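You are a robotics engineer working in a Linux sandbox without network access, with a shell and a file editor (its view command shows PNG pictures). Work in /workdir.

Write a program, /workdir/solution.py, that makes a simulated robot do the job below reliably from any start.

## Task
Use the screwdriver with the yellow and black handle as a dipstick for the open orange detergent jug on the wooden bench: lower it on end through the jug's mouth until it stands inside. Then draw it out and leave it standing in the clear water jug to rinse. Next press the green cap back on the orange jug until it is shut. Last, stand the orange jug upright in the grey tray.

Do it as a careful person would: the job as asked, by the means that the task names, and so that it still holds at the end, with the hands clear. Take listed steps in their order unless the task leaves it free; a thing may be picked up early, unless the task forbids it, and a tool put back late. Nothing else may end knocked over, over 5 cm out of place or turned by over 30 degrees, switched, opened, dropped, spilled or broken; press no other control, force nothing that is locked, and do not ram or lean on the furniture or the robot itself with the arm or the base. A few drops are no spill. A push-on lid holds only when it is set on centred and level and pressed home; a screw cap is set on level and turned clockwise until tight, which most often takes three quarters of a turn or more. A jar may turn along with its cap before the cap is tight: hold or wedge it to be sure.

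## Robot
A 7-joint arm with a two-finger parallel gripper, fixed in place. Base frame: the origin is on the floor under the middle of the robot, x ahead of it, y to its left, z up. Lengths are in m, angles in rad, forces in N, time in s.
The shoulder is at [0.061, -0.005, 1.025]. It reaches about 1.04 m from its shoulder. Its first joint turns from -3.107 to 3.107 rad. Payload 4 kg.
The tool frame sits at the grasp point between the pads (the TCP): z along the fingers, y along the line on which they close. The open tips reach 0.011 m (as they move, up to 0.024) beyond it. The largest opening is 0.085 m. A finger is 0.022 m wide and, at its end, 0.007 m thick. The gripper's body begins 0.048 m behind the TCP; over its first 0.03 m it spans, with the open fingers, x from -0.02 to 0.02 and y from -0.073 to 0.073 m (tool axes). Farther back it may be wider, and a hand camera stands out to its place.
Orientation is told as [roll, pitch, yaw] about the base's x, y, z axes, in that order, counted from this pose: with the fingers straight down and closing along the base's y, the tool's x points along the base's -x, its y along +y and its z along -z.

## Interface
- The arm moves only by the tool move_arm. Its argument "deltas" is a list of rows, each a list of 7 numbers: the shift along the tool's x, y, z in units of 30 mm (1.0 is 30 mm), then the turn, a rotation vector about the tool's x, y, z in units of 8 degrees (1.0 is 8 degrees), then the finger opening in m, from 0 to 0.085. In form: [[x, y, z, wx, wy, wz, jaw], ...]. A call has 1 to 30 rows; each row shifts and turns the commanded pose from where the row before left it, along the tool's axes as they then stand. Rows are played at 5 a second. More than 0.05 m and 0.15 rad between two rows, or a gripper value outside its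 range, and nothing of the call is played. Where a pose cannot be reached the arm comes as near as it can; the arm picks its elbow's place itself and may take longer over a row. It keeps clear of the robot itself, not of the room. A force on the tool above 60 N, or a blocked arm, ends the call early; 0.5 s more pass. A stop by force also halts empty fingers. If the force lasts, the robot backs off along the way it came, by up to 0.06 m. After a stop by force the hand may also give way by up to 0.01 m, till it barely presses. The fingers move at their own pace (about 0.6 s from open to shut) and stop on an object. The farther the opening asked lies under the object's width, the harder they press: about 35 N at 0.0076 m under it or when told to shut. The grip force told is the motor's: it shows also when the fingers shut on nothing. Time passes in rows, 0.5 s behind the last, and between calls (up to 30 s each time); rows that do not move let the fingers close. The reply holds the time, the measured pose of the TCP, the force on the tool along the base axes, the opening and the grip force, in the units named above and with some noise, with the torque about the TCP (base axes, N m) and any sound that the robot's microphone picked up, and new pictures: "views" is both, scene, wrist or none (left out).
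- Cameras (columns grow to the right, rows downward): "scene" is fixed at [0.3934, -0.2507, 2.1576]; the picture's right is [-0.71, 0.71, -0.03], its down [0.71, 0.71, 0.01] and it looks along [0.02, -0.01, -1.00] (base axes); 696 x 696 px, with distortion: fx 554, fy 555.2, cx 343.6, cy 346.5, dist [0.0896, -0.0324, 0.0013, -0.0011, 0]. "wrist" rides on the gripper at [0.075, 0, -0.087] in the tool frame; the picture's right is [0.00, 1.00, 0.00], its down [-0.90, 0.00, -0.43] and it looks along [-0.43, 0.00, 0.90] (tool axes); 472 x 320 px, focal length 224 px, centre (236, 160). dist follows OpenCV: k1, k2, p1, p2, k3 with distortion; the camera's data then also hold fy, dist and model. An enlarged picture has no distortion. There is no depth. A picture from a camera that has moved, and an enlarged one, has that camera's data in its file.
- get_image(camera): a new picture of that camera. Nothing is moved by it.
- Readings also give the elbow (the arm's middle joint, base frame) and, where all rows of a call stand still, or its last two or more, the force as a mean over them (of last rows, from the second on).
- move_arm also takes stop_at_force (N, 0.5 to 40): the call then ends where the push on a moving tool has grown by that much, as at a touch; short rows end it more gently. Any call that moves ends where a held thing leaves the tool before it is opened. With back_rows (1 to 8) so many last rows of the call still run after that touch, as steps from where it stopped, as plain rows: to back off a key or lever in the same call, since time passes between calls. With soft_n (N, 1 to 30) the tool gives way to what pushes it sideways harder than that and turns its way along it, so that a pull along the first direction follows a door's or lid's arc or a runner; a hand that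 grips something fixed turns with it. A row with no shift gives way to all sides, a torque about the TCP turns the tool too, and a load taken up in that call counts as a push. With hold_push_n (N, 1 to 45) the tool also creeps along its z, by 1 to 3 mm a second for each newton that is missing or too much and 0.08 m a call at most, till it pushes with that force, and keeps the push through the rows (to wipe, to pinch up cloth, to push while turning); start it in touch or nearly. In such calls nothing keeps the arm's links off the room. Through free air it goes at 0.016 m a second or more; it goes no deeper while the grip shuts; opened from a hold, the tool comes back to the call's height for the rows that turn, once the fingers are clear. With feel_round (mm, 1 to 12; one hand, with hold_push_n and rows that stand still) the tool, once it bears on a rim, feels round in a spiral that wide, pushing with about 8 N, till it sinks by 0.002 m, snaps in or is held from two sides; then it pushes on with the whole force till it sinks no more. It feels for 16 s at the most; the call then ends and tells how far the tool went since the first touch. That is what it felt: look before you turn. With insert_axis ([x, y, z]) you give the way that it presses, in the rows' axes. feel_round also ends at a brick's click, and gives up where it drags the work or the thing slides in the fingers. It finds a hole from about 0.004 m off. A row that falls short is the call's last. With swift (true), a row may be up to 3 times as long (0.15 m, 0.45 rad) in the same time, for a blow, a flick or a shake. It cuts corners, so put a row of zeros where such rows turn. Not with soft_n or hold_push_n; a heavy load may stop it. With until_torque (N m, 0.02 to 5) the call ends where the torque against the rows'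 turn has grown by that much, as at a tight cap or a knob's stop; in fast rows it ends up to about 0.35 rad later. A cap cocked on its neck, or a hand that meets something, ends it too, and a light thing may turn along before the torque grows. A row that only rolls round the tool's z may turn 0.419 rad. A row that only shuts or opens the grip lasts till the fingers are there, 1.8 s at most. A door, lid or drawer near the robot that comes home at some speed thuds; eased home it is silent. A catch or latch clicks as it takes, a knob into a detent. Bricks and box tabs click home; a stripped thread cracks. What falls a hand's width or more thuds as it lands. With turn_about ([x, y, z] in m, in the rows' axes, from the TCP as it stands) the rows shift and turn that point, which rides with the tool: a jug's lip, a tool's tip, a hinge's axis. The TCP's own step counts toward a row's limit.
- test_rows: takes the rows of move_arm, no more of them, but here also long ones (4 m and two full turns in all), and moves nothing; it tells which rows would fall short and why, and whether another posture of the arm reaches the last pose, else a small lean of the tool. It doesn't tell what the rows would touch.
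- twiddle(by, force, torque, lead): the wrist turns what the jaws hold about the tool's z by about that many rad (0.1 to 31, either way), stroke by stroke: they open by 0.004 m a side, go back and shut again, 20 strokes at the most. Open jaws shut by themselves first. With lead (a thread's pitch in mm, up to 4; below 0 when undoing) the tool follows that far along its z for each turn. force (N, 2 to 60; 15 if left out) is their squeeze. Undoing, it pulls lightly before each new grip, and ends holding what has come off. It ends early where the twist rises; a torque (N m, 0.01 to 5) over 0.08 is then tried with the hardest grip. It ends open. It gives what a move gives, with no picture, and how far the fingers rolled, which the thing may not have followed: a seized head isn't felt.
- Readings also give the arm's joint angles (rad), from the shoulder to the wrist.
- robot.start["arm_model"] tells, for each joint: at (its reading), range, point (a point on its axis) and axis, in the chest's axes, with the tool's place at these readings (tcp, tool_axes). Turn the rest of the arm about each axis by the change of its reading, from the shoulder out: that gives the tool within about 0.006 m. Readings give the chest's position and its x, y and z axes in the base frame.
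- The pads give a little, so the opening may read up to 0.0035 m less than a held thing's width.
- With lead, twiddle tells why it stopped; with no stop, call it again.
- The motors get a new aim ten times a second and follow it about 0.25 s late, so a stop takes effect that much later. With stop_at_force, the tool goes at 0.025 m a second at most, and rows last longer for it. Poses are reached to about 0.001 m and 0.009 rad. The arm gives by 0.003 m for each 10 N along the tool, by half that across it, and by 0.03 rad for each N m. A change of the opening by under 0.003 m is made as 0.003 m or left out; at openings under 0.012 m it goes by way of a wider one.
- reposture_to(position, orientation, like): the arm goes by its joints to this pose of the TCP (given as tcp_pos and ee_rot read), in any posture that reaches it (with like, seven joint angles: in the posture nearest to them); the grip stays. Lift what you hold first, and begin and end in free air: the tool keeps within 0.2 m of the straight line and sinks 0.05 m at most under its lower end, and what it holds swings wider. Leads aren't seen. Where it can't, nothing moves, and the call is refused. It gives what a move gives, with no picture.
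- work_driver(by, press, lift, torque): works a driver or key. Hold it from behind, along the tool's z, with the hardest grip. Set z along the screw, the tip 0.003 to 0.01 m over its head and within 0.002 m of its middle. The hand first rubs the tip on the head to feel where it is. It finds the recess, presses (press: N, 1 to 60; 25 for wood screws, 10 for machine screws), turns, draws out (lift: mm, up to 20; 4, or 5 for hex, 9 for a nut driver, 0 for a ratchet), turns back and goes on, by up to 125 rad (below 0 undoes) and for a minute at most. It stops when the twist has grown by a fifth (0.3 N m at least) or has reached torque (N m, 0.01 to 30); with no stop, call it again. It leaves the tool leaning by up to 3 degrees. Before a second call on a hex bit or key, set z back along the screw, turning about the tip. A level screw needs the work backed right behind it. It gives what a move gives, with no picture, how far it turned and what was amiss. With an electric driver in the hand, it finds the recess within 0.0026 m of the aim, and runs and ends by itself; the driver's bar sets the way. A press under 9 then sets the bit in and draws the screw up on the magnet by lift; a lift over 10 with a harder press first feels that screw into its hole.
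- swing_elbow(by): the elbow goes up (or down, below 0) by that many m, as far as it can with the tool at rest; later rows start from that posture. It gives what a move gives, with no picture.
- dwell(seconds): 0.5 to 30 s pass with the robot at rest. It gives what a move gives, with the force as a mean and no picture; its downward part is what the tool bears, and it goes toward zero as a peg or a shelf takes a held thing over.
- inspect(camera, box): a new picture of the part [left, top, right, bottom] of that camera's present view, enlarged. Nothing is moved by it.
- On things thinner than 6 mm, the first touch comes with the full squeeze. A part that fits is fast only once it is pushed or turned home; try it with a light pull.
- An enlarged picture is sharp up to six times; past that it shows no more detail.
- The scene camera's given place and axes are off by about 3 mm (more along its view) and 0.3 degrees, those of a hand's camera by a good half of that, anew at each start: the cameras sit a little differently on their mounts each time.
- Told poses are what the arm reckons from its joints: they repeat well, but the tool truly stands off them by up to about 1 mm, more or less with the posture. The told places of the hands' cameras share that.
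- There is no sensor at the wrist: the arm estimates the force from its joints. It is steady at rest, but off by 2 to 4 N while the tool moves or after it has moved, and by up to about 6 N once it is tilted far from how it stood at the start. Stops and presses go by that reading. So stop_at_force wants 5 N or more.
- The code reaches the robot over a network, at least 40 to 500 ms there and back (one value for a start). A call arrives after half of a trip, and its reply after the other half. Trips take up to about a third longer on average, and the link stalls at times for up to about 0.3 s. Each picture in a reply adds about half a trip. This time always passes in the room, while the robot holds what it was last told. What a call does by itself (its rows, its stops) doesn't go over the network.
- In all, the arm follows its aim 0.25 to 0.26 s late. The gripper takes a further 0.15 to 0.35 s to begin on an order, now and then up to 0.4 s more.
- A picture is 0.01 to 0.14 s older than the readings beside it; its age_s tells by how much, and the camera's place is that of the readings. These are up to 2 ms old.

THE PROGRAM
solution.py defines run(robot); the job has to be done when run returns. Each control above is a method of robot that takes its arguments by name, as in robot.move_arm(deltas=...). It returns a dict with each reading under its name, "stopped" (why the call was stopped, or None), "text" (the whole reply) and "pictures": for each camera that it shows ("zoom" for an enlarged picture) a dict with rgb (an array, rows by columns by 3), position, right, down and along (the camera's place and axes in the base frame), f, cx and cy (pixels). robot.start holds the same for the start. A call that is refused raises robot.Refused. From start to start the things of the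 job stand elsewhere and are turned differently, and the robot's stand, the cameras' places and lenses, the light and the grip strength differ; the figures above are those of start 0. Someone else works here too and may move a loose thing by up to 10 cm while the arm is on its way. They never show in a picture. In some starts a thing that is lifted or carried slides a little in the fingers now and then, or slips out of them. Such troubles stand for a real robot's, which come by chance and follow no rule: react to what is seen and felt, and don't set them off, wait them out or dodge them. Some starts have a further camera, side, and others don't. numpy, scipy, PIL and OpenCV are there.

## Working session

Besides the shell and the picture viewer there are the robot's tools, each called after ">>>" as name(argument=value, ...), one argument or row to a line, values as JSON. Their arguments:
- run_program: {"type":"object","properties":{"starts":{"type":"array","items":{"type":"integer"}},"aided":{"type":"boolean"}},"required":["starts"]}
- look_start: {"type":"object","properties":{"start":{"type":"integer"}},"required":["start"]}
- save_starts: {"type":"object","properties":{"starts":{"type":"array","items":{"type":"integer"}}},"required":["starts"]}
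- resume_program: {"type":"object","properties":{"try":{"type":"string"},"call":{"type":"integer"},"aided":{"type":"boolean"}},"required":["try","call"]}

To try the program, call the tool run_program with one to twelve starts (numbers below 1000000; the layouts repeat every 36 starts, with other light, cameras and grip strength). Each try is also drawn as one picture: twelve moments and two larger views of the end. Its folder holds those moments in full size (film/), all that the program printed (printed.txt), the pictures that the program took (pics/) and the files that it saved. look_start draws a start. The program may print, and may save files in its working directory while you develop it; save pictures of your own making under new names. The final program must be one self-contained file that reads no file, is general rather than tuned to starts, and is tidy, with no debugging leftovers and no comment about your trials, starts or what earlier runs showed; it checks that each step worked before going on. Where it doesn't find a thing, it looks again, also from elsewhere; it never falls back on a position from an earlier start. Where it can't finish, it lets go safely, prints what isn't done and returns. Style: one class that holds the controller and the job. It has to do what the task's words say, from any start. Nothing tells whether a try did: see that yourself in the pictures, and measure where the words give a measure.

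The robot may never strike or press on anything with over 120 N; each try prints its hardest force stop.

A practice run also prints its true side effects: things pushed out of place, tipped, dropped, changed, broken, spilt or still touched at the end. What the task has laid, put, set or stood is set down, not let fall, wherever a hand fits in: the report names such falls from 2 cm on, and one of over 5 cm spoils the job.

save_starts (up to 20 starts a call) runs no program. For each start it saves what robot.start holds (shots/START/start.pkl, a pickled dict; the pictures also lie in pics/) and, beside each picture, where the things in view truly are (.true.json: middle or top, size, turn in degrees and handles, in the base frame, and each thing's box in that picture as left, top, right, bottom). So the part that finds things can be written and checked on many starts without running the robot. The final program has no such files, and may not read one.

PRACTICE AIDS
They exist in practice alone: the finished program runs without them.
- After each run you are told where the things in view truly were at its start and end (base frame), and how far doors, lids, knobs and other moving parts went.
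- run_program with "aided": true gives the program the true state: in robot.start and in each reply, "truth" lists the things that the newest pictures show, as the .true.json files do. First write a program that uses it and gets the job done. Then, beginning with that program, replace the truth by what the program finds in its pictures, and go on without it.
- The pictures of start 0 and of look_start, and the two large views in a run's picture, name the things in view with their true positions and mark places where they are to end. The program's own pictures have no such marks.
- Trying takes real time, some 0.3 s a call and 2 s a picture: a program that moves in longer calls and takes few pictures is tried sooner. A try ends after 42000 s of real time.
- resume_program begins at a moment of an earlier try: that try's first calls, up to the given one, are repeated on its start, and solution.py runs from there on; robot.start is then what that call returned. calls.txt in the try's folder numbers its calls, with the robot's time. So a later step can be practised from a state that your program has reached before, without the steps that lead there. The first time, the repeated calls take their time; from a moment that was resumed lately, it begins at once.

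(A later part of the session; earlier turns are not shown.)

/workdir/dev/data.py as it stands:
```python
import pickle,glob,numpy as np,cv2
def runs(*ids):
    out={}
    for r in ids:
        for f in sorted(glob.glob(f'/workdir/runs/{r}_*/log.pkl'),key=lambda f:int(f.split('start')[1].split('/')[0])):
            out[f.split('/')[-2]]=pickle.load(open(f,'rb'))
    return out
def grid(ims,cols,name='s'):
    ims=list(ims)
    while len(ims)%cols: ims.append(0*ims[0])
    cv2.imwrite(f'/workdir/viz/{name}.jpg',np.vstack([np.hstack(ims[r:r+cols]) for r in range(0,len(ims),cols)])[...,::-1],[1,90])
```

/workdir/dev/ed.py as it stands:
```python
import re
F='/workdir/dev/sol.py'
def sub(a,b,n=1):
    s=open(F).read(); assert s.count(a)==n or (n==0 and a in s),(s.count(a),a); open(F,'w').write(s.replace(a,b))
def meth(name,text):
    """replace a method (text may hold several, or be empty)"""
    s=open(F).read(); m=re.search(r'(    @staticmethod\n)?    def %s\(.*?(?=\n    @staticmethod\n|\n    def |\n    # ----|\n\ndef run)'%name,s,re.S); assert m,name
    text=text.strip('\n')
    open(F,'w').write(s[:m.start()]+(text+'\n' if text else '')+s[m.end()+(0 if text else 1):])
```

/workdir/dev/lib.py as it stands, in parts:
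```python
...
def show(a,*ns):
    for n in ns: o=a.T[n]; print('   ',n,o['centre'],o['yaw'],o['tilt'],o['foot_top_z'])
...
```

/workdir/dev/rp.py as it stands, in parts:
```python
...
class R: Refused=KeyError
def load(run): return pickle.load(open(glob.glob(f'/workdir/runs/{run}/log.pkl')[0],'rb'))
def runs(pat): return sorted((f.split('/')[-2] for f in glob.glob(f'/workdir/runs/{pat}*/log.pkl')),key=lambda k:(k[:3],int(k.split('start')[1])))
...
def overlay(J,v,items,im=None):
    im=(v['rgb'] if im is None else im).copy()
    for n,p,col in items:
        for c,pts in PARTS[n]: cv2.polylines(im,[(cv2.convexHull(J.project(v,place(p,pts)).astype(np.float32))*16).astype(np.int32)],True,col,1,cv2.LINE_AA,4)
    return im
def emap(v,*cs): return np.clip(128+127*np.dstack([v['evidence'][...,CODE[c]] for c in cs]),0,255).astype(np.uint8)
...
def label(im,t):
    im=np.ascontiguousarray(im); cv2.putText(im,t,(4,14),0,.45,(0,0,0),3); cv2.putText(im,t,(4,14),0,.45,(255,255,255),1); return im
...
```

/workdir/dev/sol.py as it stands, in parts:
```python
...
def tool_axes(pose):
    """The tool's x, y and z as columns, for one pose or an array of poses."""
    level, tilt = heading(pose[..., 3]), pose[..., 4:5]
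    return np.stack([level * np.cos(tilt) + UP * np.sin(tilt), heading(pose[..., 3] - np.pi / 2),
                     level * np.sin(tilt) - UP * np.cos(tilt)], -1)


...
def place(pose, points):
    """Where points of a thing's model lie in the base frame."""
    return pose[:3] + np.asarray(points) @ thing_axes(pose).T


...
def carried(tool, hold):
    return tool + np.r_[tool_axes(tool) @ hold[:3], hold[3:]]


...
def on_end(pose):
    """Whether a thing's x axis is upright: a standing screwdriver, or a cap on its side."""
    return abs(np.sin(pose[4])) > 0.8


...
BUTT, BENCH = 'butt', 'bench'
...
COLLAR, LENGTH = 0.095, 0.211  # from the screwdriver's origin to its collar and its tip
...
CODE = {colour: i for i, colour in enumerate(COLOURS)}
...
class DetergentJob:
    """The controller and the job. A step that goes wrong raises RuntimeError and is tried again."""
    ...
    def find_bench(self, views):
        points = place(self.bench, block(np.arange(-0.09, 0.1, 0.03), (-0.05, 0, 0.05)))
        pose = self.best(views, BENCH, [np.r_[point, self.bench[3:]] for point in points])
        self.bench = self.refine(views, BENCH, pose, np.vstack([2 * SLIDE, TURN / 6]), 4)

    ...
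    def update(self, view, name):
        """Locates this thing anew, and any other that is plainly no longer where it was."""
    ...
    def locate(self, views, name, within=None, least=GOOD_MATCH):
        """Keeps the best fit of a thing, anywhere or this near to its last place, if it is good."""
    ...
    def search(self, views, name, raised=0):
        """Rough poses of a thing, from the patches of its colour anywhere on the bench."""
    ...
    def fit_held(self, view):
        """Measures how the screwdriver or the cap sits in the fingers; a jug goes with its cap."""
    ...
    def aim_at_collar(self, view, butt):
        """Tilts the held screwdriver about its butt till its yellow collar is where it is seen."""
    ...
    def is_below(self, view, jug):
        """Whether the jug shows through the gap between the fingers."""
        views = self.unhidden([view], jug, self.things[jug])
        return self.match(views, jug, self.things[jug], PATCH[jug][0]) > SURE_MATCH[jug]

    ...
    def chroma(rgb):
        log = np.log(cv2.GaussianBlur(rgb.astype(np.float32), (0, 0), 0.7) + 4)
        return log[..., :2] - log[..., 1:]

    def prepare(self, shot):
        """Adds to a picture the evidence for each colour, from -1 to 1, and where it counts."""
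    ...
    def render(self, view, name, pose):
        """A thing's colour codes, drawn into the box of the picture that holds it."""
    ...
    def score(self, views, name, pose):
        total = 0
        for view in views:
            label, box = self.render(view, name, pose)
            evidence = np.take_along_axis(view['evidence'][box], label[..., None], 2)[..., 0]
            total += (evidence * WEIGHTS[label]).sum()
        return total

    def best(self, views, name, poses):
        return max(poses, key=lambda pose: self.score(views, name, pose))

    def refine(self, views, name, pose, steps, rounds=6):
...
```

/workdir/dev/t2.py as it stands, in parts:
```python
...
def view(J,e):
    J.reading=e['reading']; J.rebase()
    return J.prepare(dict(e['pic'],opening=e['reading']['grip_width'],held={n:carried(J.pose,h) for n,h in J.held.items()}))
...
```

```bash
cd /workdir/dev; cat > b4.py <<'E'
"""b4.py MODULE WOODRED [stride offset]: replays logged vision steps with the pictures scaled so the wood's red is WOODRED (0 = as is)"""
import sys,re,importlib,pickle,copy,numpy as np,cv2
from rp import load,runs,R,mm
cv2.setNumThreads(1)
M=importlib.import_module(sys.argv[1]); target=float(sys.argv[2]); stride,offs=(int(x) for x in (sys.argv[3:5] or (3,0)))
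JUG,WATER,CAP,TRAY,DRIVER=M.JUG,M.WATER,M.CAP,M.TRAY,M.DRIVER
rng=np.random.default_rng(0); out=[]
todo=[r for r in runs('') if r[:3] in('019','021','022','027')]
for run in todo[offs::stride]:
    L=load(run)
    if len(L)<10 or L[1]['tag']!='survey': continue
    g=target/np.median(L[1]['shot']['rgb'][60:170,100:380,0]) if target else 1
    def lit(s):
        x=s['rgb']*float(g)
        if g<1: x=x+rng.normal(0,1.5,x.shape)
        return dict(s,rgb=np.clip(x+.5,0,255).astype(np.uint8))
    names={}; cur=None
    for l in open(f'/workdir/runs/{run}/log.txt'):
        if m:=re.search(r' PIC (\d+)',l): cur=int(m[1])
        elif m:=re.search(r'   loc (.+?) True',l): names[cur]=m[1]
    r=R(); r.start=L[0]['reading']; J=M.DetergentJob(r); S=[lit(e['shot']) for e in L[:3]]
    if hasattr(J,'gauge_colours'): J.gauge_colours(S[1]['rgb'])
    else: J.wood=np.median(J.chroma(S[1]['rgb'])[60:170,100:380],(0,1))
    V=[J.prepare(s) for s in S]; J.find_bench(V); T={}
    for e in L[:3]: T.update(e['T'])
    out.append((run,0,'bench',True,np.hypot(*(J.bench-L[-1]['state']['bench'])[:2])*1000))
    for n in M.THINGS:
        ok=J.locate(V,n); ref=T.get(n,L[3]['state']['things'].get(n))
        out.append((run,0,'survey '+n,ok,np.hypot(*(J.things[n]-ref)[:2])*1000 if ok and ref is not None else np.nan))
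    for i,e in enumerate(L[:-1]):
        if e['tag'].endswith('survey'): continue
        for k,x in copy.deepcopy(e['state']).items():
            if k!='wood': setattr(J,k,x)
        J.reading=e['reading']; J.shut='stow' in e['tag'] or 'press' in e['tag']; v=J.prepare(lit(e['shot'])); T=e['T']
        if J.held:
            n=CAP if CAP in J.held else DRIVER
            try: J.fit_held(v); ok=True
            except RuntimeError: ok=False
            p=M.carried(J.pose,J.held[n]); ref=T.get(n)
            f=(lambda q:M.place(q,(-M.LENGTH,0,0))) if n==DRIVER else (lambda q:q[:3])
            out.append((run,i,'held '+n,ok,np.hypot(*(f(p)+(J.skew*M.LENGTH*M.tool_axes(J.pose)[:,1] if n==DRIVER else 0)-f(ref))[:2])*1000 if ok and ref is not None else np.nan))
            if n==DRIVER and e['tag'].endswith('stand_driver_in'):
                jug=JUG if e['tag'].startswith('dip') else WATER
                if jug in T: J.things[jug]=T[jug]; out.append((run,i,'below '+jug,J.is_below(v,jug),0))
        if i in names:
            n=names[i]; ok=J.update(v,n); p=J.things[n]
            kind=n+(' standing' if n==DRIVER and M.on_end(L[i+1]['state']['things'][n]) else ' up' if n==CAP and L[i+1]['state']['things'][n][2]>.95 else '')
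            ref=T.get(n,L[i+1]['state']['things'][n])
            out.append((run,i,'see '+kind,ok,np.linalg.norm((p-ref)[:3 if n==CAP else 2])*1000 if ok else np.nan))
            if kind=='cap' and ok: out.append((run,i,'cap way up',abs(np.cos(p[4])-np.cos(L[i+1]['state']['things'][n][4]))<.5,0))
print('==',sys.argv[1],target)
for kind in sorted({o[2] for o in out}):
    x=[o for o in out if o[2]==kind]; e=np.array([o[4] for o in x if o[3]]); e=e[~np.isnan(e)]
    bad=[(o[0][9:],o[1]) for o in x if not o[3]]
    print('%-26s n %3d fail %2d'%(kind,len(x),len(bad)),*(('err %.1f %.1f %.1f'%(np.median(e),np.percentile(e,90),e.max()),) if len(e) and e.max() else ()),bad[:4] or '',[(o[0][9:],o[1]) for o in x if o[3] and o[4]>15][:3] or '')
E
(timeout 570 python b4.py sol_v13 0 > /tmp/a0.txt 2>&1 & timeout 570 python b4.py sol_v13 233 > /tmp/a1.txt 2>&1; wait); cat /tmp/a0.txt /tmp/a1.txt
```

```text
== sol_v13 0.0
below orange jug           n  10 fail  0  
below water jug            n  10 fail  0  
bench                      n  12 fail  0  
cap way up                 n  22 fail  0  
held cap                   n  42 fail  0 err 1.8 3.2 3.6  
held screwdriver           n  63 fail  0 err 3.6 10.9 21.2  [('81', 9), ('81', 10), ('81', 13)]
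see cap                    n  22 fail  0 err 1.8 2.7 3.1  
see cap up                 n  43 fail  0 err 3.0 4.3 5.0  
see orange jug             n  33 fail  0 err 2.4 3.8 7.6  
see screwdriver            n  56 fail  0 err 1.9 2.9 85.8  [('54', 4)]
see screwdriver standing   n  30 fail  0 err 2.3 3.9 5.6  
see tray                   n  24 fail  0 err 2.0 3.8 8.3  
see water jug              n  10 fail  0 err 1.7 3.4 3.6  
survey cap                 n  12 fail  0 err 2.4 3.9 4.9  
survey orange jug          n  12 fail  0 err 2.2 4.4 5.0  
survey screwdriver         n  12 fail  0 err 2.6 4.3 4.4  
survey tray                n  12 fail  0 err 3.3 4.3 4.7  
survey water jug           n  12 fail  0 err 1.8 3.9 4.8  
== sol_v13 233.0
below orange jug           n  10 fail  7 [('38', 7), ('41', 9), ('46', 18), ('54', 11)] 
below water jug            n  10 fail  0  
bench                      n  12 fail  0 err 1.3 6.1 135.9  [('54', 0)]
cap way up                 n  22 fail  0  
held cap                   n  42 fail  0 err 1.8 2.9 3.6  
held screwdriver           n  63 fail  6 err 5.7 84.5 183.9 [('46', 21), ('78', 7), ('78', 9), ('78', 12)] [('38', 10), ('38', 11), ('38', 12)]
see cap                    n  22 fail  0 err 1.9 2.8 3.1  
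see cap up                 n  43 fail  0 err 2.9 4.2 4.7  
see orange jug             n  33 fail 11 err 2.7 5.4 7.9 [('38', 6), ('41', 19), ('46', 17), ('46', 42)] 
see screwdriver            n  56 fail 10 err 2.1 4.0 148.7 [('46', 6), ('46', 12), ('46', 14), ('51', 3)] [('34', 3), ('54', 7), ('75', 3)]
see screwdriver standing   n  30 fail 16 err 3.3 22.0 29.8 [('38', 8), ('38', 9), ('38', 13), ('46', 19)] [('51', 13), ('54', 17), ('75', 13)]
see tray                   n  24 fail  0 err 1.9 4.0 8.3  
see water jug              n  10 fail  0 err 1.9 3.1 3.3  
survey cap                 n  12 fail  2 err 2.2 3.1 3.5 [('48', 0), ('84', 0)] 
survey orange jug          n  12 fail  8 err 3.5 5.7 6.5 [('38', 0), ('41', 0), ('46', 0), ('48', 0)] 
survey screwdriver         n  12 fail  8 err 3.4 4.8 4.9 [('34', 0), ('38', 0), ('46', 0), ('51', 0)] 
survey tray                n  12 fail  1 err 3.2 4.5 4.5 [('54', 0)] 
survey water jug           n  12 fail  1 err 1.5 4.2 4.4 [('54', 0)] 
```

```bash
cd /workdir/dev; python - <<'E'
from ed import sub, meth
sub("""        self.wood = None  # the bench's colour, against which all others are judged
""","""        self.wood = self.wood_tint = None  # the bench's colour, against which all are judged
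""")
sub("""                self.wood = np.median(self.chroma(shots[1]['rgb'])[60:170, 100:380], (0, 1))
""","""                self.gauge_colours(shots[1]['rgb'])
""")
sub("""    def prepare(self, shot):""","""    def gauge_colours(self, rgb):
        \"\"\"Takes the wood's colour from a picture that has the bench across its upper middle.\"\"\"
        patch = rgb[60:170, 100:380]
        self.wood = np.median(patch, (0, 1))
        self.wood_tint = np.median(self.chroma(patch)[patch[..., 0] <= GLARE], 0)

    def prepare(self, shot):""")
sub("""        a, b = np.moveaxis(self.chroma(rgb) - self.wood, 2, 0)
        glare = rgb[..., 0] > 243
""","""        a, b = np.moveaxis(self.chroma(rgb) - self.wood_tint, 2, 0)
        glare = rgb[..., 0] > GLARE
""")
sub("""        light = cv2.GaussianBlur(rgb.mean(2), (0, 0), 0.7)
        wood = np.maximum(0.085 - np.hypot(a, b), 0) / 0.03
        orange = np.minimum((0.3 * a + b - 0.16) / 0.1, (a + 0.15) / 0.05)
""","""        light = cv2.GaussianBlur(rgb.mean(2), (0, 0), 0.7) / self.wood.mean()
        red = np.where(glare, np.maximum(a, 0), a)  # in glare it is only known to be at least a
        wood = np.maximum(0.085 - np.hypot(red, b), 0) / 0.03
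        orange = np.minimum((0.3 * red + b - 0.16) / 0.1, (red + 0.15) / 0.05)
        bright = np.maximum(rgb[..., 1] / self.wood[1], 1.6 * rgb[..., 2] / self.wood[2])
        lighter = np.where(glare, np.maximum(bright - 1.45, 0) / 0.2, 1)
""")
sub("""            yellow=[(b - a - 0.17) / 0.1, -redder, (b + 0.1) / 0.1, (a + 0.3) / 0.08 + 3 * glare],
            black=[(pale - 0.15) / 0.1, neutral, (120 - light) / 20],""","""            yellow=[(b - a - 0.17) / 0.1, -redder, lighter, (b + 0.1) / 0.1, (red + 0.3) / 0.08],
            black=[(pale - 0.15) / 0.1, neutral, (1.02 - light) / 0.17],""")
sub("""GOOD_MATCH, SURE_MATCH =""","""GLARE = 243  # from this value on, a pixel's red is cut off
GOOD_MATCH, SURE_MATCH =""")
E
cat > b5.py <<'E'
"""b5.py WOODRED run:i,j ... : brightened logged pictures and their evidence (yellow=R, black=G, orange=B)"""
from rp import *
ims=[]; target=float(sys.argv[1])
for a in sys.argv[2:]:
    st,ids=a.split(':'); run=[r for r in runs('') if r[:3] in('019','021','022','027') and r.endswith('start'+st)][-1]; L=load(run)
    g=target/np.median(L[1]['shot']['rgb'][60:170,100:380,0]) if target else 1
    lit=lambda s:dict(s,rgb=np.clip(s['rgb']*float(g)+.5,0,255).astype(np.uint8))
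    r=R(); r.start=L[0]['reading']; J=DetergentJob(r); J.gauge_colours(lit(L[1]['shot'])['rgb'])
    for i in map(int,ids.split(',')):
        v=J.prepare(lit(L[i]['shot'])); ims+=[label(v['rgb'].copy(),f'{st} {i} '+L[i]['tag'][-30:]),emap(v,'yellow','black','orange')]
grid(ims,4)
E
timeout 100 python b5.py 233 38:1,6,7,8,9,10 78:7 46:21
```

```text
(no output)
```

View /workdir/viz/s.jpg

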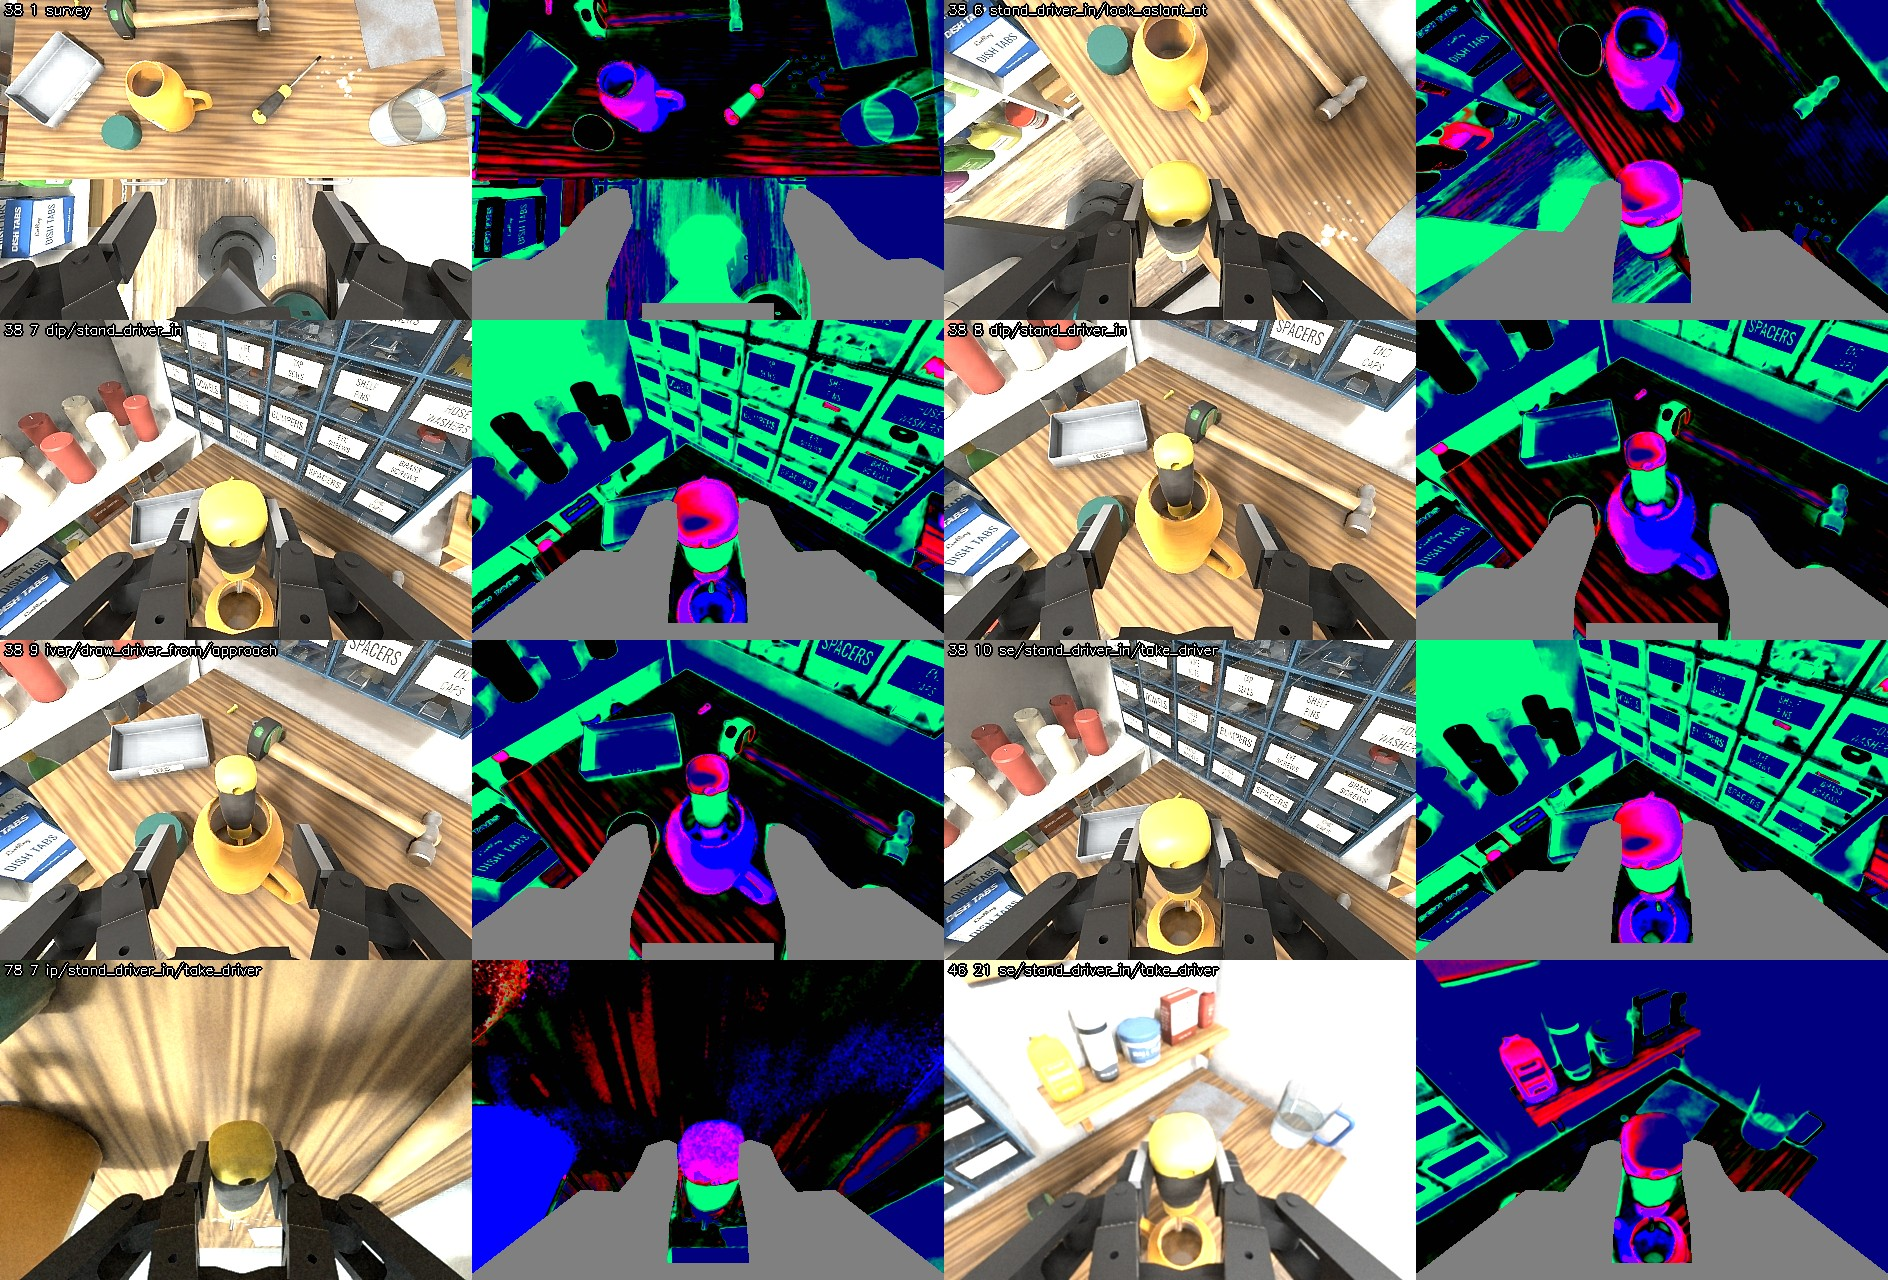

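```bash
cd /workdir/dev; python - <<'E'
from ed import sub, meth
sub("""        lighter = np.where(glare, np.maximum(bright - 1.45, 0) / 0.2, 1)
""","""        lighter = np.where(glare, np.maximum(bright - 1.45, 0) / 0.2, 1)
        yellow = np.min([(b - red - 0.17) / 0.1, -redder, lighter, (b + 0.1) / 0.1,
                         (red + 0.3) / 0.08], 0)
        washed = glare & (rgb[..., 1] > GLARE)
        yellow[washed] = np.maximum(yellow, np.clip((b + 0.26) / 0.3, 0, 0.6))[washed]
""")
sub("""            yellow=[(b - a - 0.17) / 0.1, -redder, lighter, (b + 0.1) / 0.1, (red + 0.3) / 0.08],
""","""            yellow=[yellow],
""")
E
(timeout 570 python b4.py sol 0 > /tmp/a0.txt 2>&1 & timeout 570 python b4.py sol 233 > /tmp/a1.txt 2>&1; wait); cat /tmp/a0.txt /tmp/a1.txt
```

```text
== sol 0.0
below orange jug           n  10 fail  0  
below water jug            n  10 fail  0  
bench                      n  12 fail  0 err 0.0 0.0 2.8  
cap way up                 n  22 fail  0  
held cap                   n  42 fail  0 err 1.8 3.2 3.6  
held screwdriver           n  63 fail  0 err 3.8 10.9 21.2  [('81', 9), ('81', 10), ('81', 13)]
see cap                    n  22 fail  0 err 1.8 2.7 3.1  
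see cap up                 n  43 fail  0 err 3.0 4.3 5.0  
see orange jug             n  33 fail  0 err 2.3 3.8 7.6  
see screwdriver            n  56 fail  0 err 2.0 2.9 85.8  [('54', 4)]
see screwdriver standing   n  30 fail  0 err 2.3 3.9 5.3  
see tray                   n  24 fail  0 err 2.0 3.8 8.3  
see water jug              n  10 fail  0 err 1.7 3.4 3.6  
survey cap                 n  12 fail  0 err 2.4 3.9 4.9  
survey orange jug          n  12 fail  0 err 2.2 4.4 5.0  
survey screwdriver         n  12 fail  0 err 2.5 4.3 4.4  
survey tray                n  12 fail  0 err 3.3 4.3 4.7  
survey water jug           n  12 fail  0 err 1.8 3.9 4.8  
== sol 233.0
below orange jug           n  10 fail  0  
below water jug            n  10 fail  0  
bench                      n  12 fail  0 err 2.8 4.3 15.6  [('46', 0)]
cap way up                 n  22 fail  0  
held cap                   n  42 fail  0 err 1.9 3.2 3.6  
held screwdriver           n  63 fail  0 err 3.9 21.0 292.9  [('38', 10), ('38', 11), ('75', 5)]
see cap                    n  22 fail  0 err 1.9 2.7 3.0  
see cap up                 n  43 fail  0 err 3.2 5.0 5.9  
see orange jug             n  33 fail  0 err 2.4 4.7 8.0  
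see screwdriver            n  56 fail  1 err 2.2 3.3 4.9 [('54', 4)] 
see screwdriver standing   n  30 fail  3 err 2.3 7.9 63.8 [('46', 32), ('78', 10), ('81', 11)] [('54', 17), ('75', 13)]
see tray                   n  24 fail  0 err 2.1 3.2 8.3  
see water jug              n  10 fail  0 err 1.9 3.1 3.3  
survey cap                 n  12 fail  0 err 2.3 3.9 4.6  
survey orange jug          n  12 fail  0 err 2.7 4.5 5.1  
survey screwdriver         n  12 fail  2 err 2.8 3.9 6.0 [('54', 0), ('81', 0)] 
survey tray                n  12 fail  0 err 3.1 4.4 4.5  
survey water jug           n  12 fail  0 err 1.9 4.3 4.8  
```

```bash
cd /workdir/dev; python - <<'E'
s=open('b4.py').read()
s=s.replace("from rp import load,runs,R,mm","from rp import load,runs,R,mm,overlay,emap,label,grid\nimport os\nONLY=os.environ.get('ONLY'); ims=[]\ndef show(J,v,n,p,ref,t):\n    if not out[-1][3] or out[-1][4]>12: ims.extend([label(overlay(J,v,[(n,q,c) for q,c in((ref,(0,255,0)),(p,(255,0,0))) if q is not None]),'%s %s %s %s %.0f'%(out[-1][0][9:],*out[-1][1:])),emap(v,'yellow','black','orange')])")
s=s.replace("if ok and ref is not None else np.nan))\n    for i,e","if ok and ref is not None else np.nan)); show(J,V[1],n,J.things.get(n),ref,'')\n    for i,e")
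s=s.replace("*1000 if ok and ref is not None else np.nan))\n            if n==DRIVER","*1000 if ok and ref is not None else np.nan)); show(J,v,n,p,ref,'')\n            if n==DRIVER")
s=s.replace("*1000 if ok else np.nan))\n","*1000 if ok else np.nan)); show(J,v,n,p,ref,'')\n")
s=s.replace("        if e['tag'].endswith('survey'): continue\n","        if e['tag'].endswith('survey') or ONLY and ONLY not in e['tag']: continue\n")
s+="pickle.dump(ims,open(f'/tmp/ims_{int(target)}_{offs}.pkl','wb'))\n"
open('b4.py','w').write(s)
E
cat > b6.py <<'E'
import pickle,sys
from rp import grid
ims=sum((pickle.load(open(f'/tmp/ims_{k}.pkl','rb')) for k in sys.argv[3:]),[]); print(len(ims)//2); a,b=int(sys.argv[1]),int(sys.argv[2]); grid(ims[2*a:2*b],4)
E
(ONLY=driver timeout 570 python b4.py sol 233 6 0 > /tmp/a0.txt 2>&1 & ONLY=driver timeout 570 python b4.py sol 233 6 3 > /tmp/a1.txt 2>&1; wait); python b6.py 0 10 233_0 233_3
```

```text
21
```

View /workdir/viz/s.jpg

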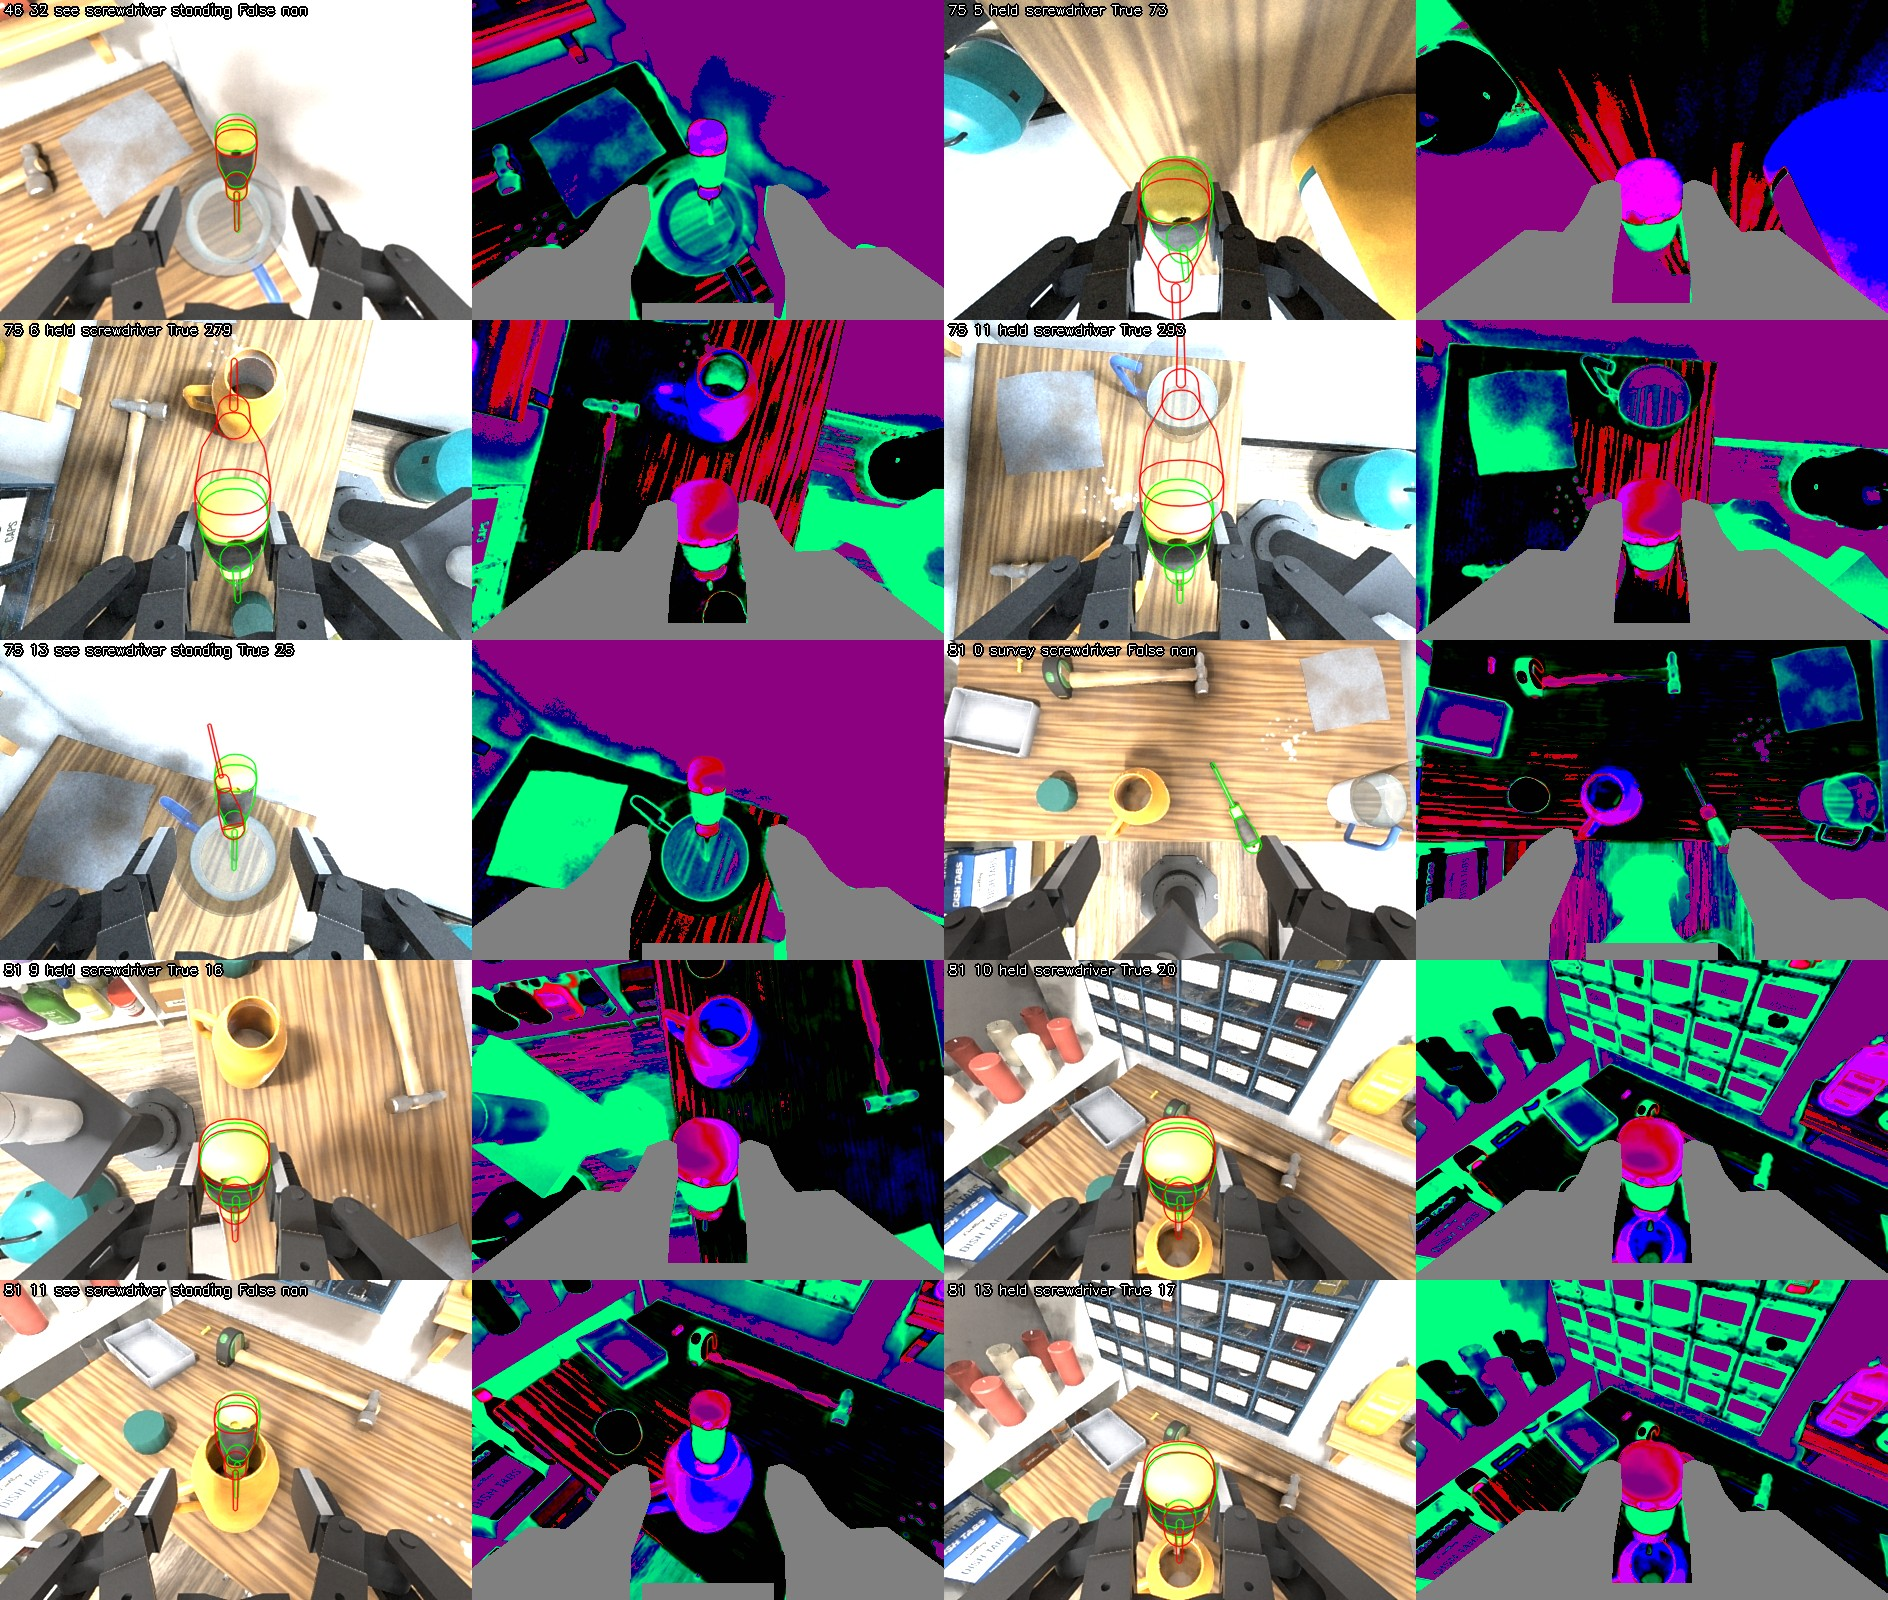

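```bash
cd /workdir/dev; python - <<'E'
from ed import sub, meth
sub("""        washed = glare & (rgb[..., 1] > GLARE)
        yellow[washed] = np.maximum(yellow, np.clip((b + 0.26) / 0.3, 0, 0.6))[washed]
""","""        washed = np.minimum((rgb[..., 1] - 252.0) / 4, (b + 0.2) / 0.05)
""")
sub("""            yellow=[yellow],
""","""            yellow=[np.maximum(yellow, np.minimum(washed, WASHED))],
""")
sub("""GOOD_MATCH, SURE_MATCH =""","""WASHED = float(__import__('os').environ.get('WASHED', 0.2))
GOOD_MATCH, SURE_MATCH =""")
E
(WASHED=0 ONLY=driver timeout 570 python b4.py sol 233 > /tmp/a0.txt 2>&1 & WASHED=0.4 ONLY=driver timeout 570 python b4.py sol 233 > /tmp/a1.txt 2>&1; wait); grep -h 'screwdriver\|==' /tmp/a0.txt /tmp/a1.txt
```

```text
== sol 233.0
held screwdriver           n  63 fail 22 err 5.6 20.4 148.9 [('38', 12), ('41', 9), ('41', 12), ('46', 17)] [('46', 18), ('46', 21), ('54', 10)]
see screwdriver            n  56 fail  1 err 2.0 3.5 85.4 [('54', 3)] [('54', 4)]
see screwdriver standing   n  30 fail 23 err 58.6 63.2 63.5 [('38', 8), ('38', 9), ('38', 13), ('41', 10)] [('48', 15), ('51', 13), ('54', 17)]
survey screwdriver         n  12 fail  4 err 2.3 3.4 4.2 [('34', 0), ('51', 0), ('54', 0), ('81', 0)] 
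== sol 233.0
held screwdriver           n  63 fail  7 err 4.3 19.6 214.2 [('46', 21), ('75', 7), ('75', 10), ('78', 9)] [('46', 18), ('54', 10), ('54', 15)]
see screwdriver            n  56 fail  2 err 2.1 3.0 4.4 [('54', 3), ('54', 4)] 
see screwdriver standing   n  30 fail 19 err 12.5 61.0 65.3 [('38', 8), ('38', 9), ('38', 13), ('41', 10)] [('48', 15), ('51', 13), ('54', 17)]
survey screwdriver         n  12 fail  2 err 2.9 4.1 4.2 [('54', 0), ('81', 0)] 
```

```bash
cd /workdir/dev; python - <<'E'
from ed import sub, meth
sub("""        washed = np.minimum((rgb[..., 1] - 252.0) / 4, (b + 0.2) / 0.05)
""","""        washed = np.minimum((rgb[..., 1] - 250.0) / 4, (240.0 - rgb[..., 2]) / 20)
""")
E
(WASHED=0.6 ONLY=driver timeout 570 python b4.py sol 233 > /tmp/a0.txt 2>&1 & WASHED=1 ONLY=driver timeout 570 python b4.py sol 233.1 3 0 > /tmp/a1.txt 2>&1; wait); grep -h 'screwdriver\|==' /tmp/a0.txt /tmp/a1.txt;  python b6.py 0 10 233_0
```

```text
== sol 233.0
held screwdriver           n  63 fail  4 err 4.3 20.7 216.5 [('75', 7), ('75', 10), ('78', 9), ('78', 12)] [('38', 10), ('38', 11), ('75', 5)]
see screwdriver            n  56 fail  2 err 2.2 3.2 4.3 [('54', 3), ('54', 4)] 
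see screwdriver standing   n  30 fail  6 err 3.2 24.9 63.8 [('46', 32), ('75', 8), ('75', 9), ('78', 10)] [('51', 13), ('54', 17), ('75', 13)]
survey screwdriver         n  12 fail  1 err 2.7 4.0 6.0 [('81', 0)] 
== sol 233.1
held screwdriver           n  63 fail  1 err 4.2 21.7 282.5 [('78', 12)] [('38', 10), ('38', 11), ('75', 5)]
see screwdriver            n  56 fail  1 err 2.1 3.3 153.9 [('54', 4)] [('34', 3)]
see screwdriver standing   n  30 fail  1 err 2.4 5.6 26.3 [('46', 32)] [('75', 13)]
survey screwdriver         n  12 fail  2 err 3.0 4.3 6.0 [('54', 0), ('81', 0)] 
19
```

View /workdir/viz/s.jpg

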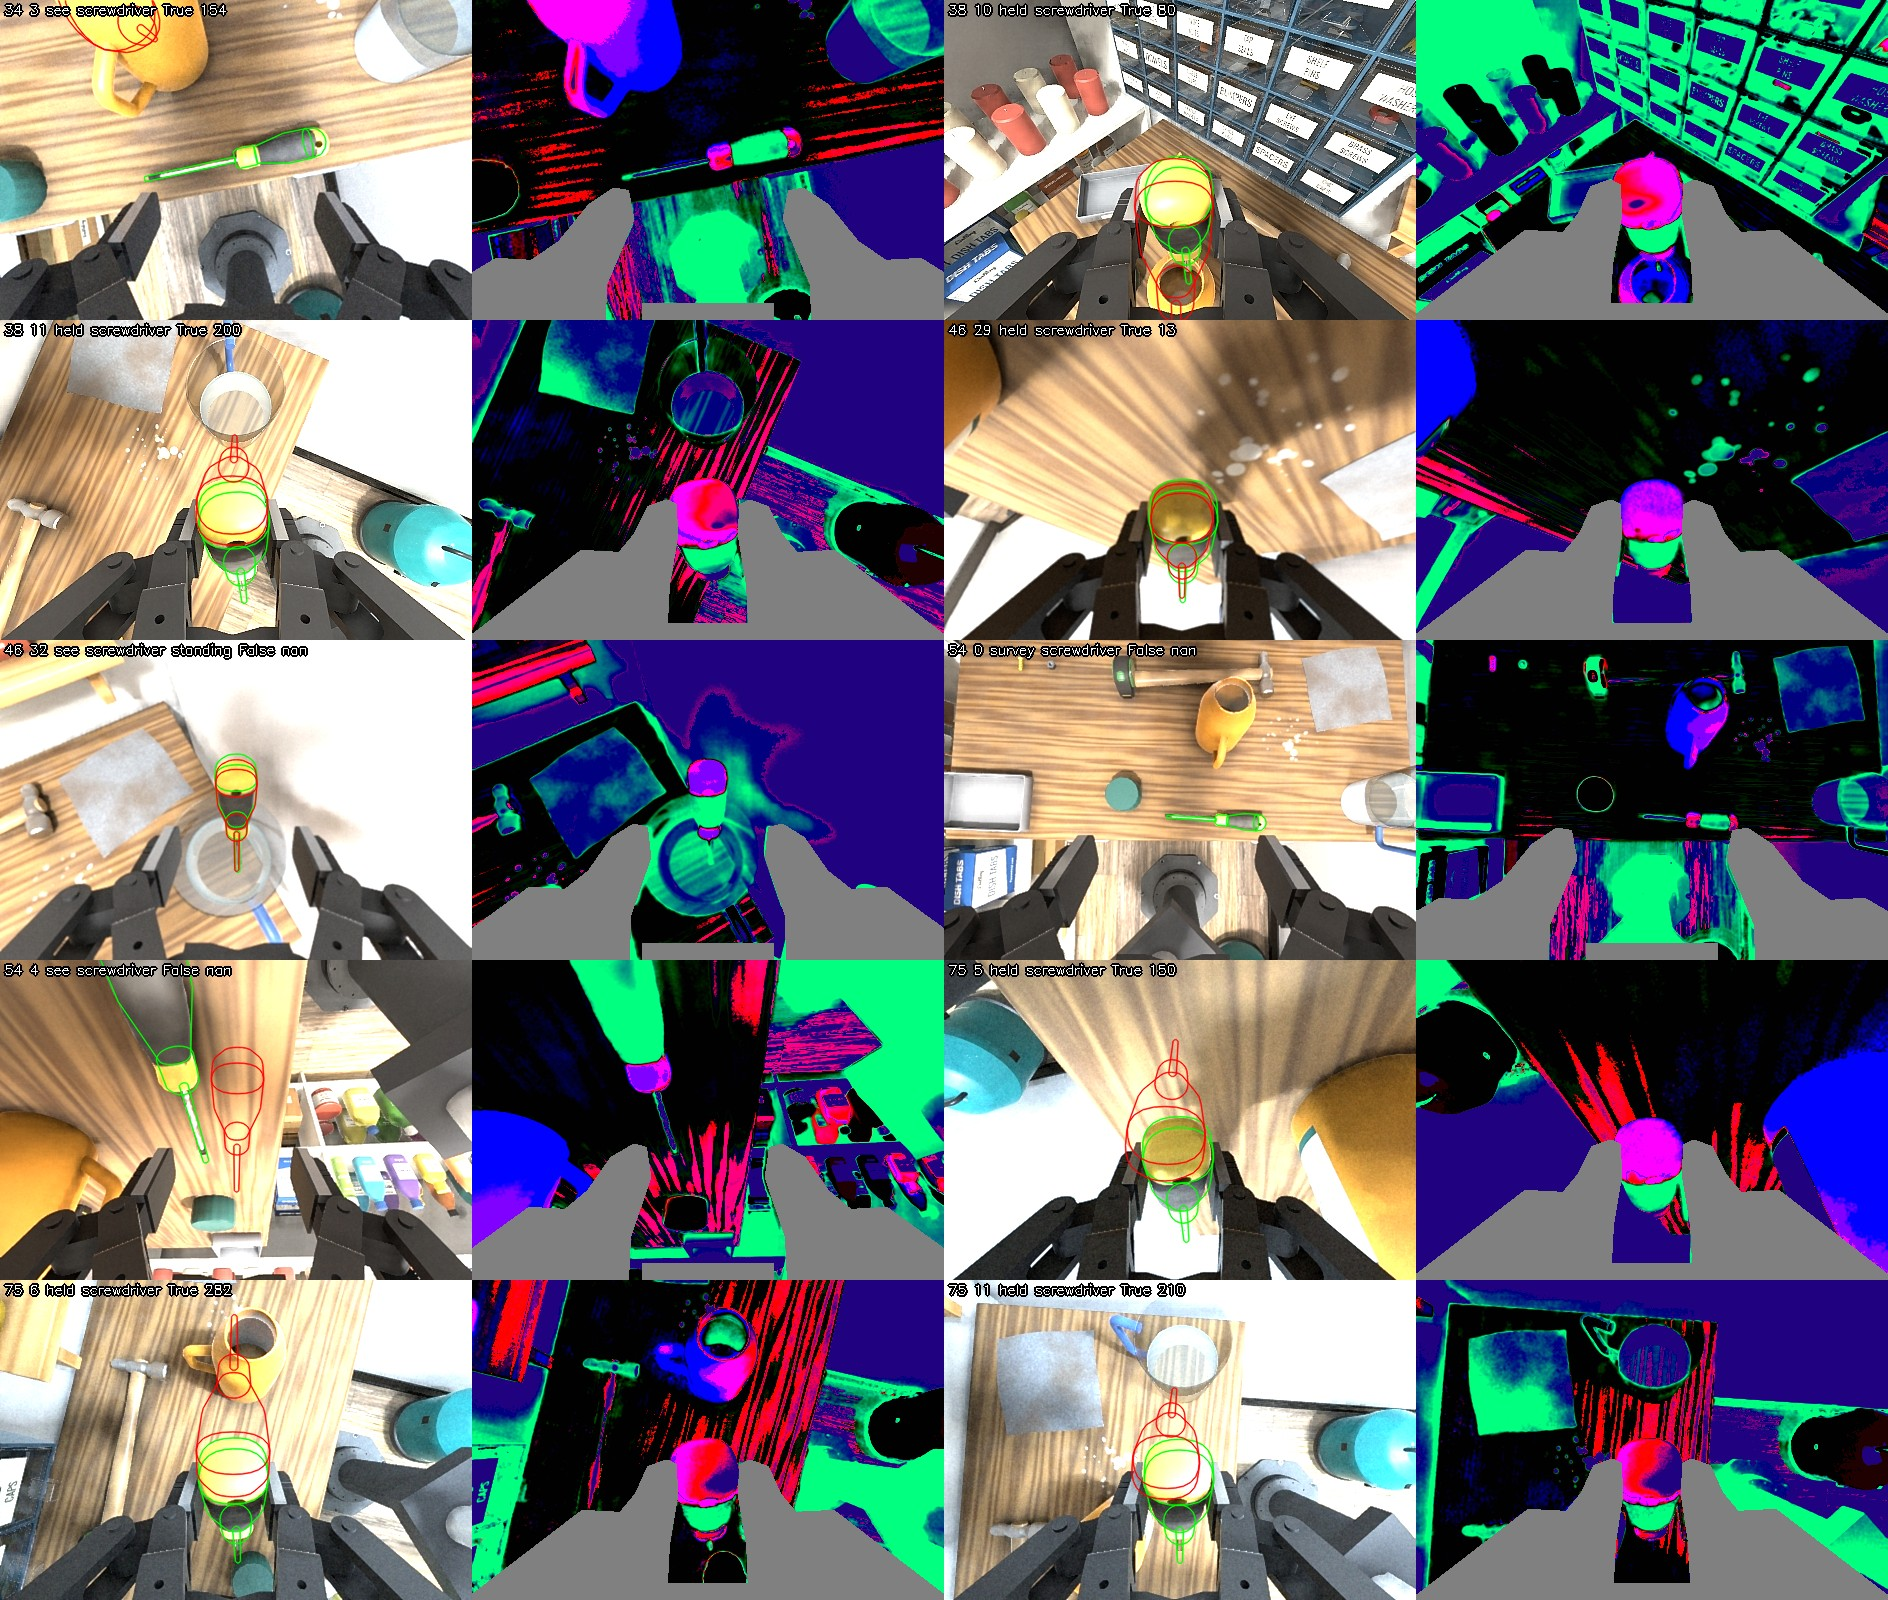

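```bash
cd /workdir/dev; python - <<'E'
from ed import sub, meth
meth('aim_at_collar','''    def aim_at_collar(self, view, butt):
        """Tilts the held screwdriver about its butt till its yellow collar is where it is seen."""
        label, box = self.render(view, BUTT, butt)
        rough, fine = (np.zeros_like(view['evidence']) for _ in range(2))
        fine[..., CODE['yellow']] = np.maximum(view['evidence'][..., CODE['yellow']], -0.2)
        rough[..., CODE['black']] = BLACK * np.minimum(view['evidence'][..., CODE['black']], 0)
        for evidence in (rough, fine):
            evidence[box][cv2.dilate(label, np.ones((9, 9))) > 0] = 0
        side, pitch = np.r_[tool_axes(self.pose)[:, 1], 0, 0], np.eye(5)[4]
        tilted = butt + np.outer(np.arange(-0.7, 0.7, 0.01), pitch)
        pose = self.best([dict(view, evidence=rough + fine)], DRIVER, tilted)
        views = [dict(view, evidence=fine)]
        pose = self.refine(views, DRIVER, pose, np.array([0.002 * side, 0.02 * pitch]), 3)
        if self.score(views, DRIVER, pose) < 60:
            return butt
        self.skew = (pose - butt) @ side / COLLAR
        return np.r_[butt[:4], pose[4]]
''')
sub("""GOOD_MATCH, SURE_MATCH =""","""BLACK = float(__import__('os').environ.get('BLACK', 1))
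GOOD_MATCH, SURE_MATCH =""")
E
sed -n '/def aim_at_collar/,/def is_below/p' sol.py | tail -5
(WASHED=1 ONLY=driver timeout 570 python b4.py sol 233 > /tmp/a0.txt 2>&1 & WASHED=1 ONLY=driver timeout 570 python b4.py sol 0 > /tmp/a1.txt 2>&1; wait); grep -h 'screwdriver\|==' /tmp/a0.txt /tmp/a1.txt;  python b6.py 0 12 0_0 233_0
```

```text
            return butt
        self.skew = (pose - butt) @ side / COLLAR
        return np.r_[butt[:4], pose[4]]

    def is_below(self, view, jug):
== sol 233.0
held screwdriver           n  63 fail  1 err 4.2 20.4 191.7 [('78', 12)] [('38', 11), ('75', 5), ('75', 6)]
see screwdriver            n  56 fail  1 err 2.1 3.3 153.9 [('54', 4)] [('34', 3)]
see screwdriver standing   n  30 fail  1 err 2.5 5.6 26.3 [('46', 32)] [('75', 13)]
survey screwdriver         n  12 fail  2 err 3.1 4.3 6.0 [('54', 0), ('81', 0)] 
== sol 0.0
held screwdriver           n  63 fail  0 err 3.8 10.9 21.2  [('81', 9), ('81', 10), ('81', 13)]
see screwdriver            n  56 fail  0 err 2.0 2.9 85.8  [('54', 4)]
see screwdriver standing   n  30 fail  0 err 2.3 3.9 5.6  
survey screwdriver         n  12 fail  0 err 2.5 4.3 4.4  
23
```

View /workdir/viz/s.jpg

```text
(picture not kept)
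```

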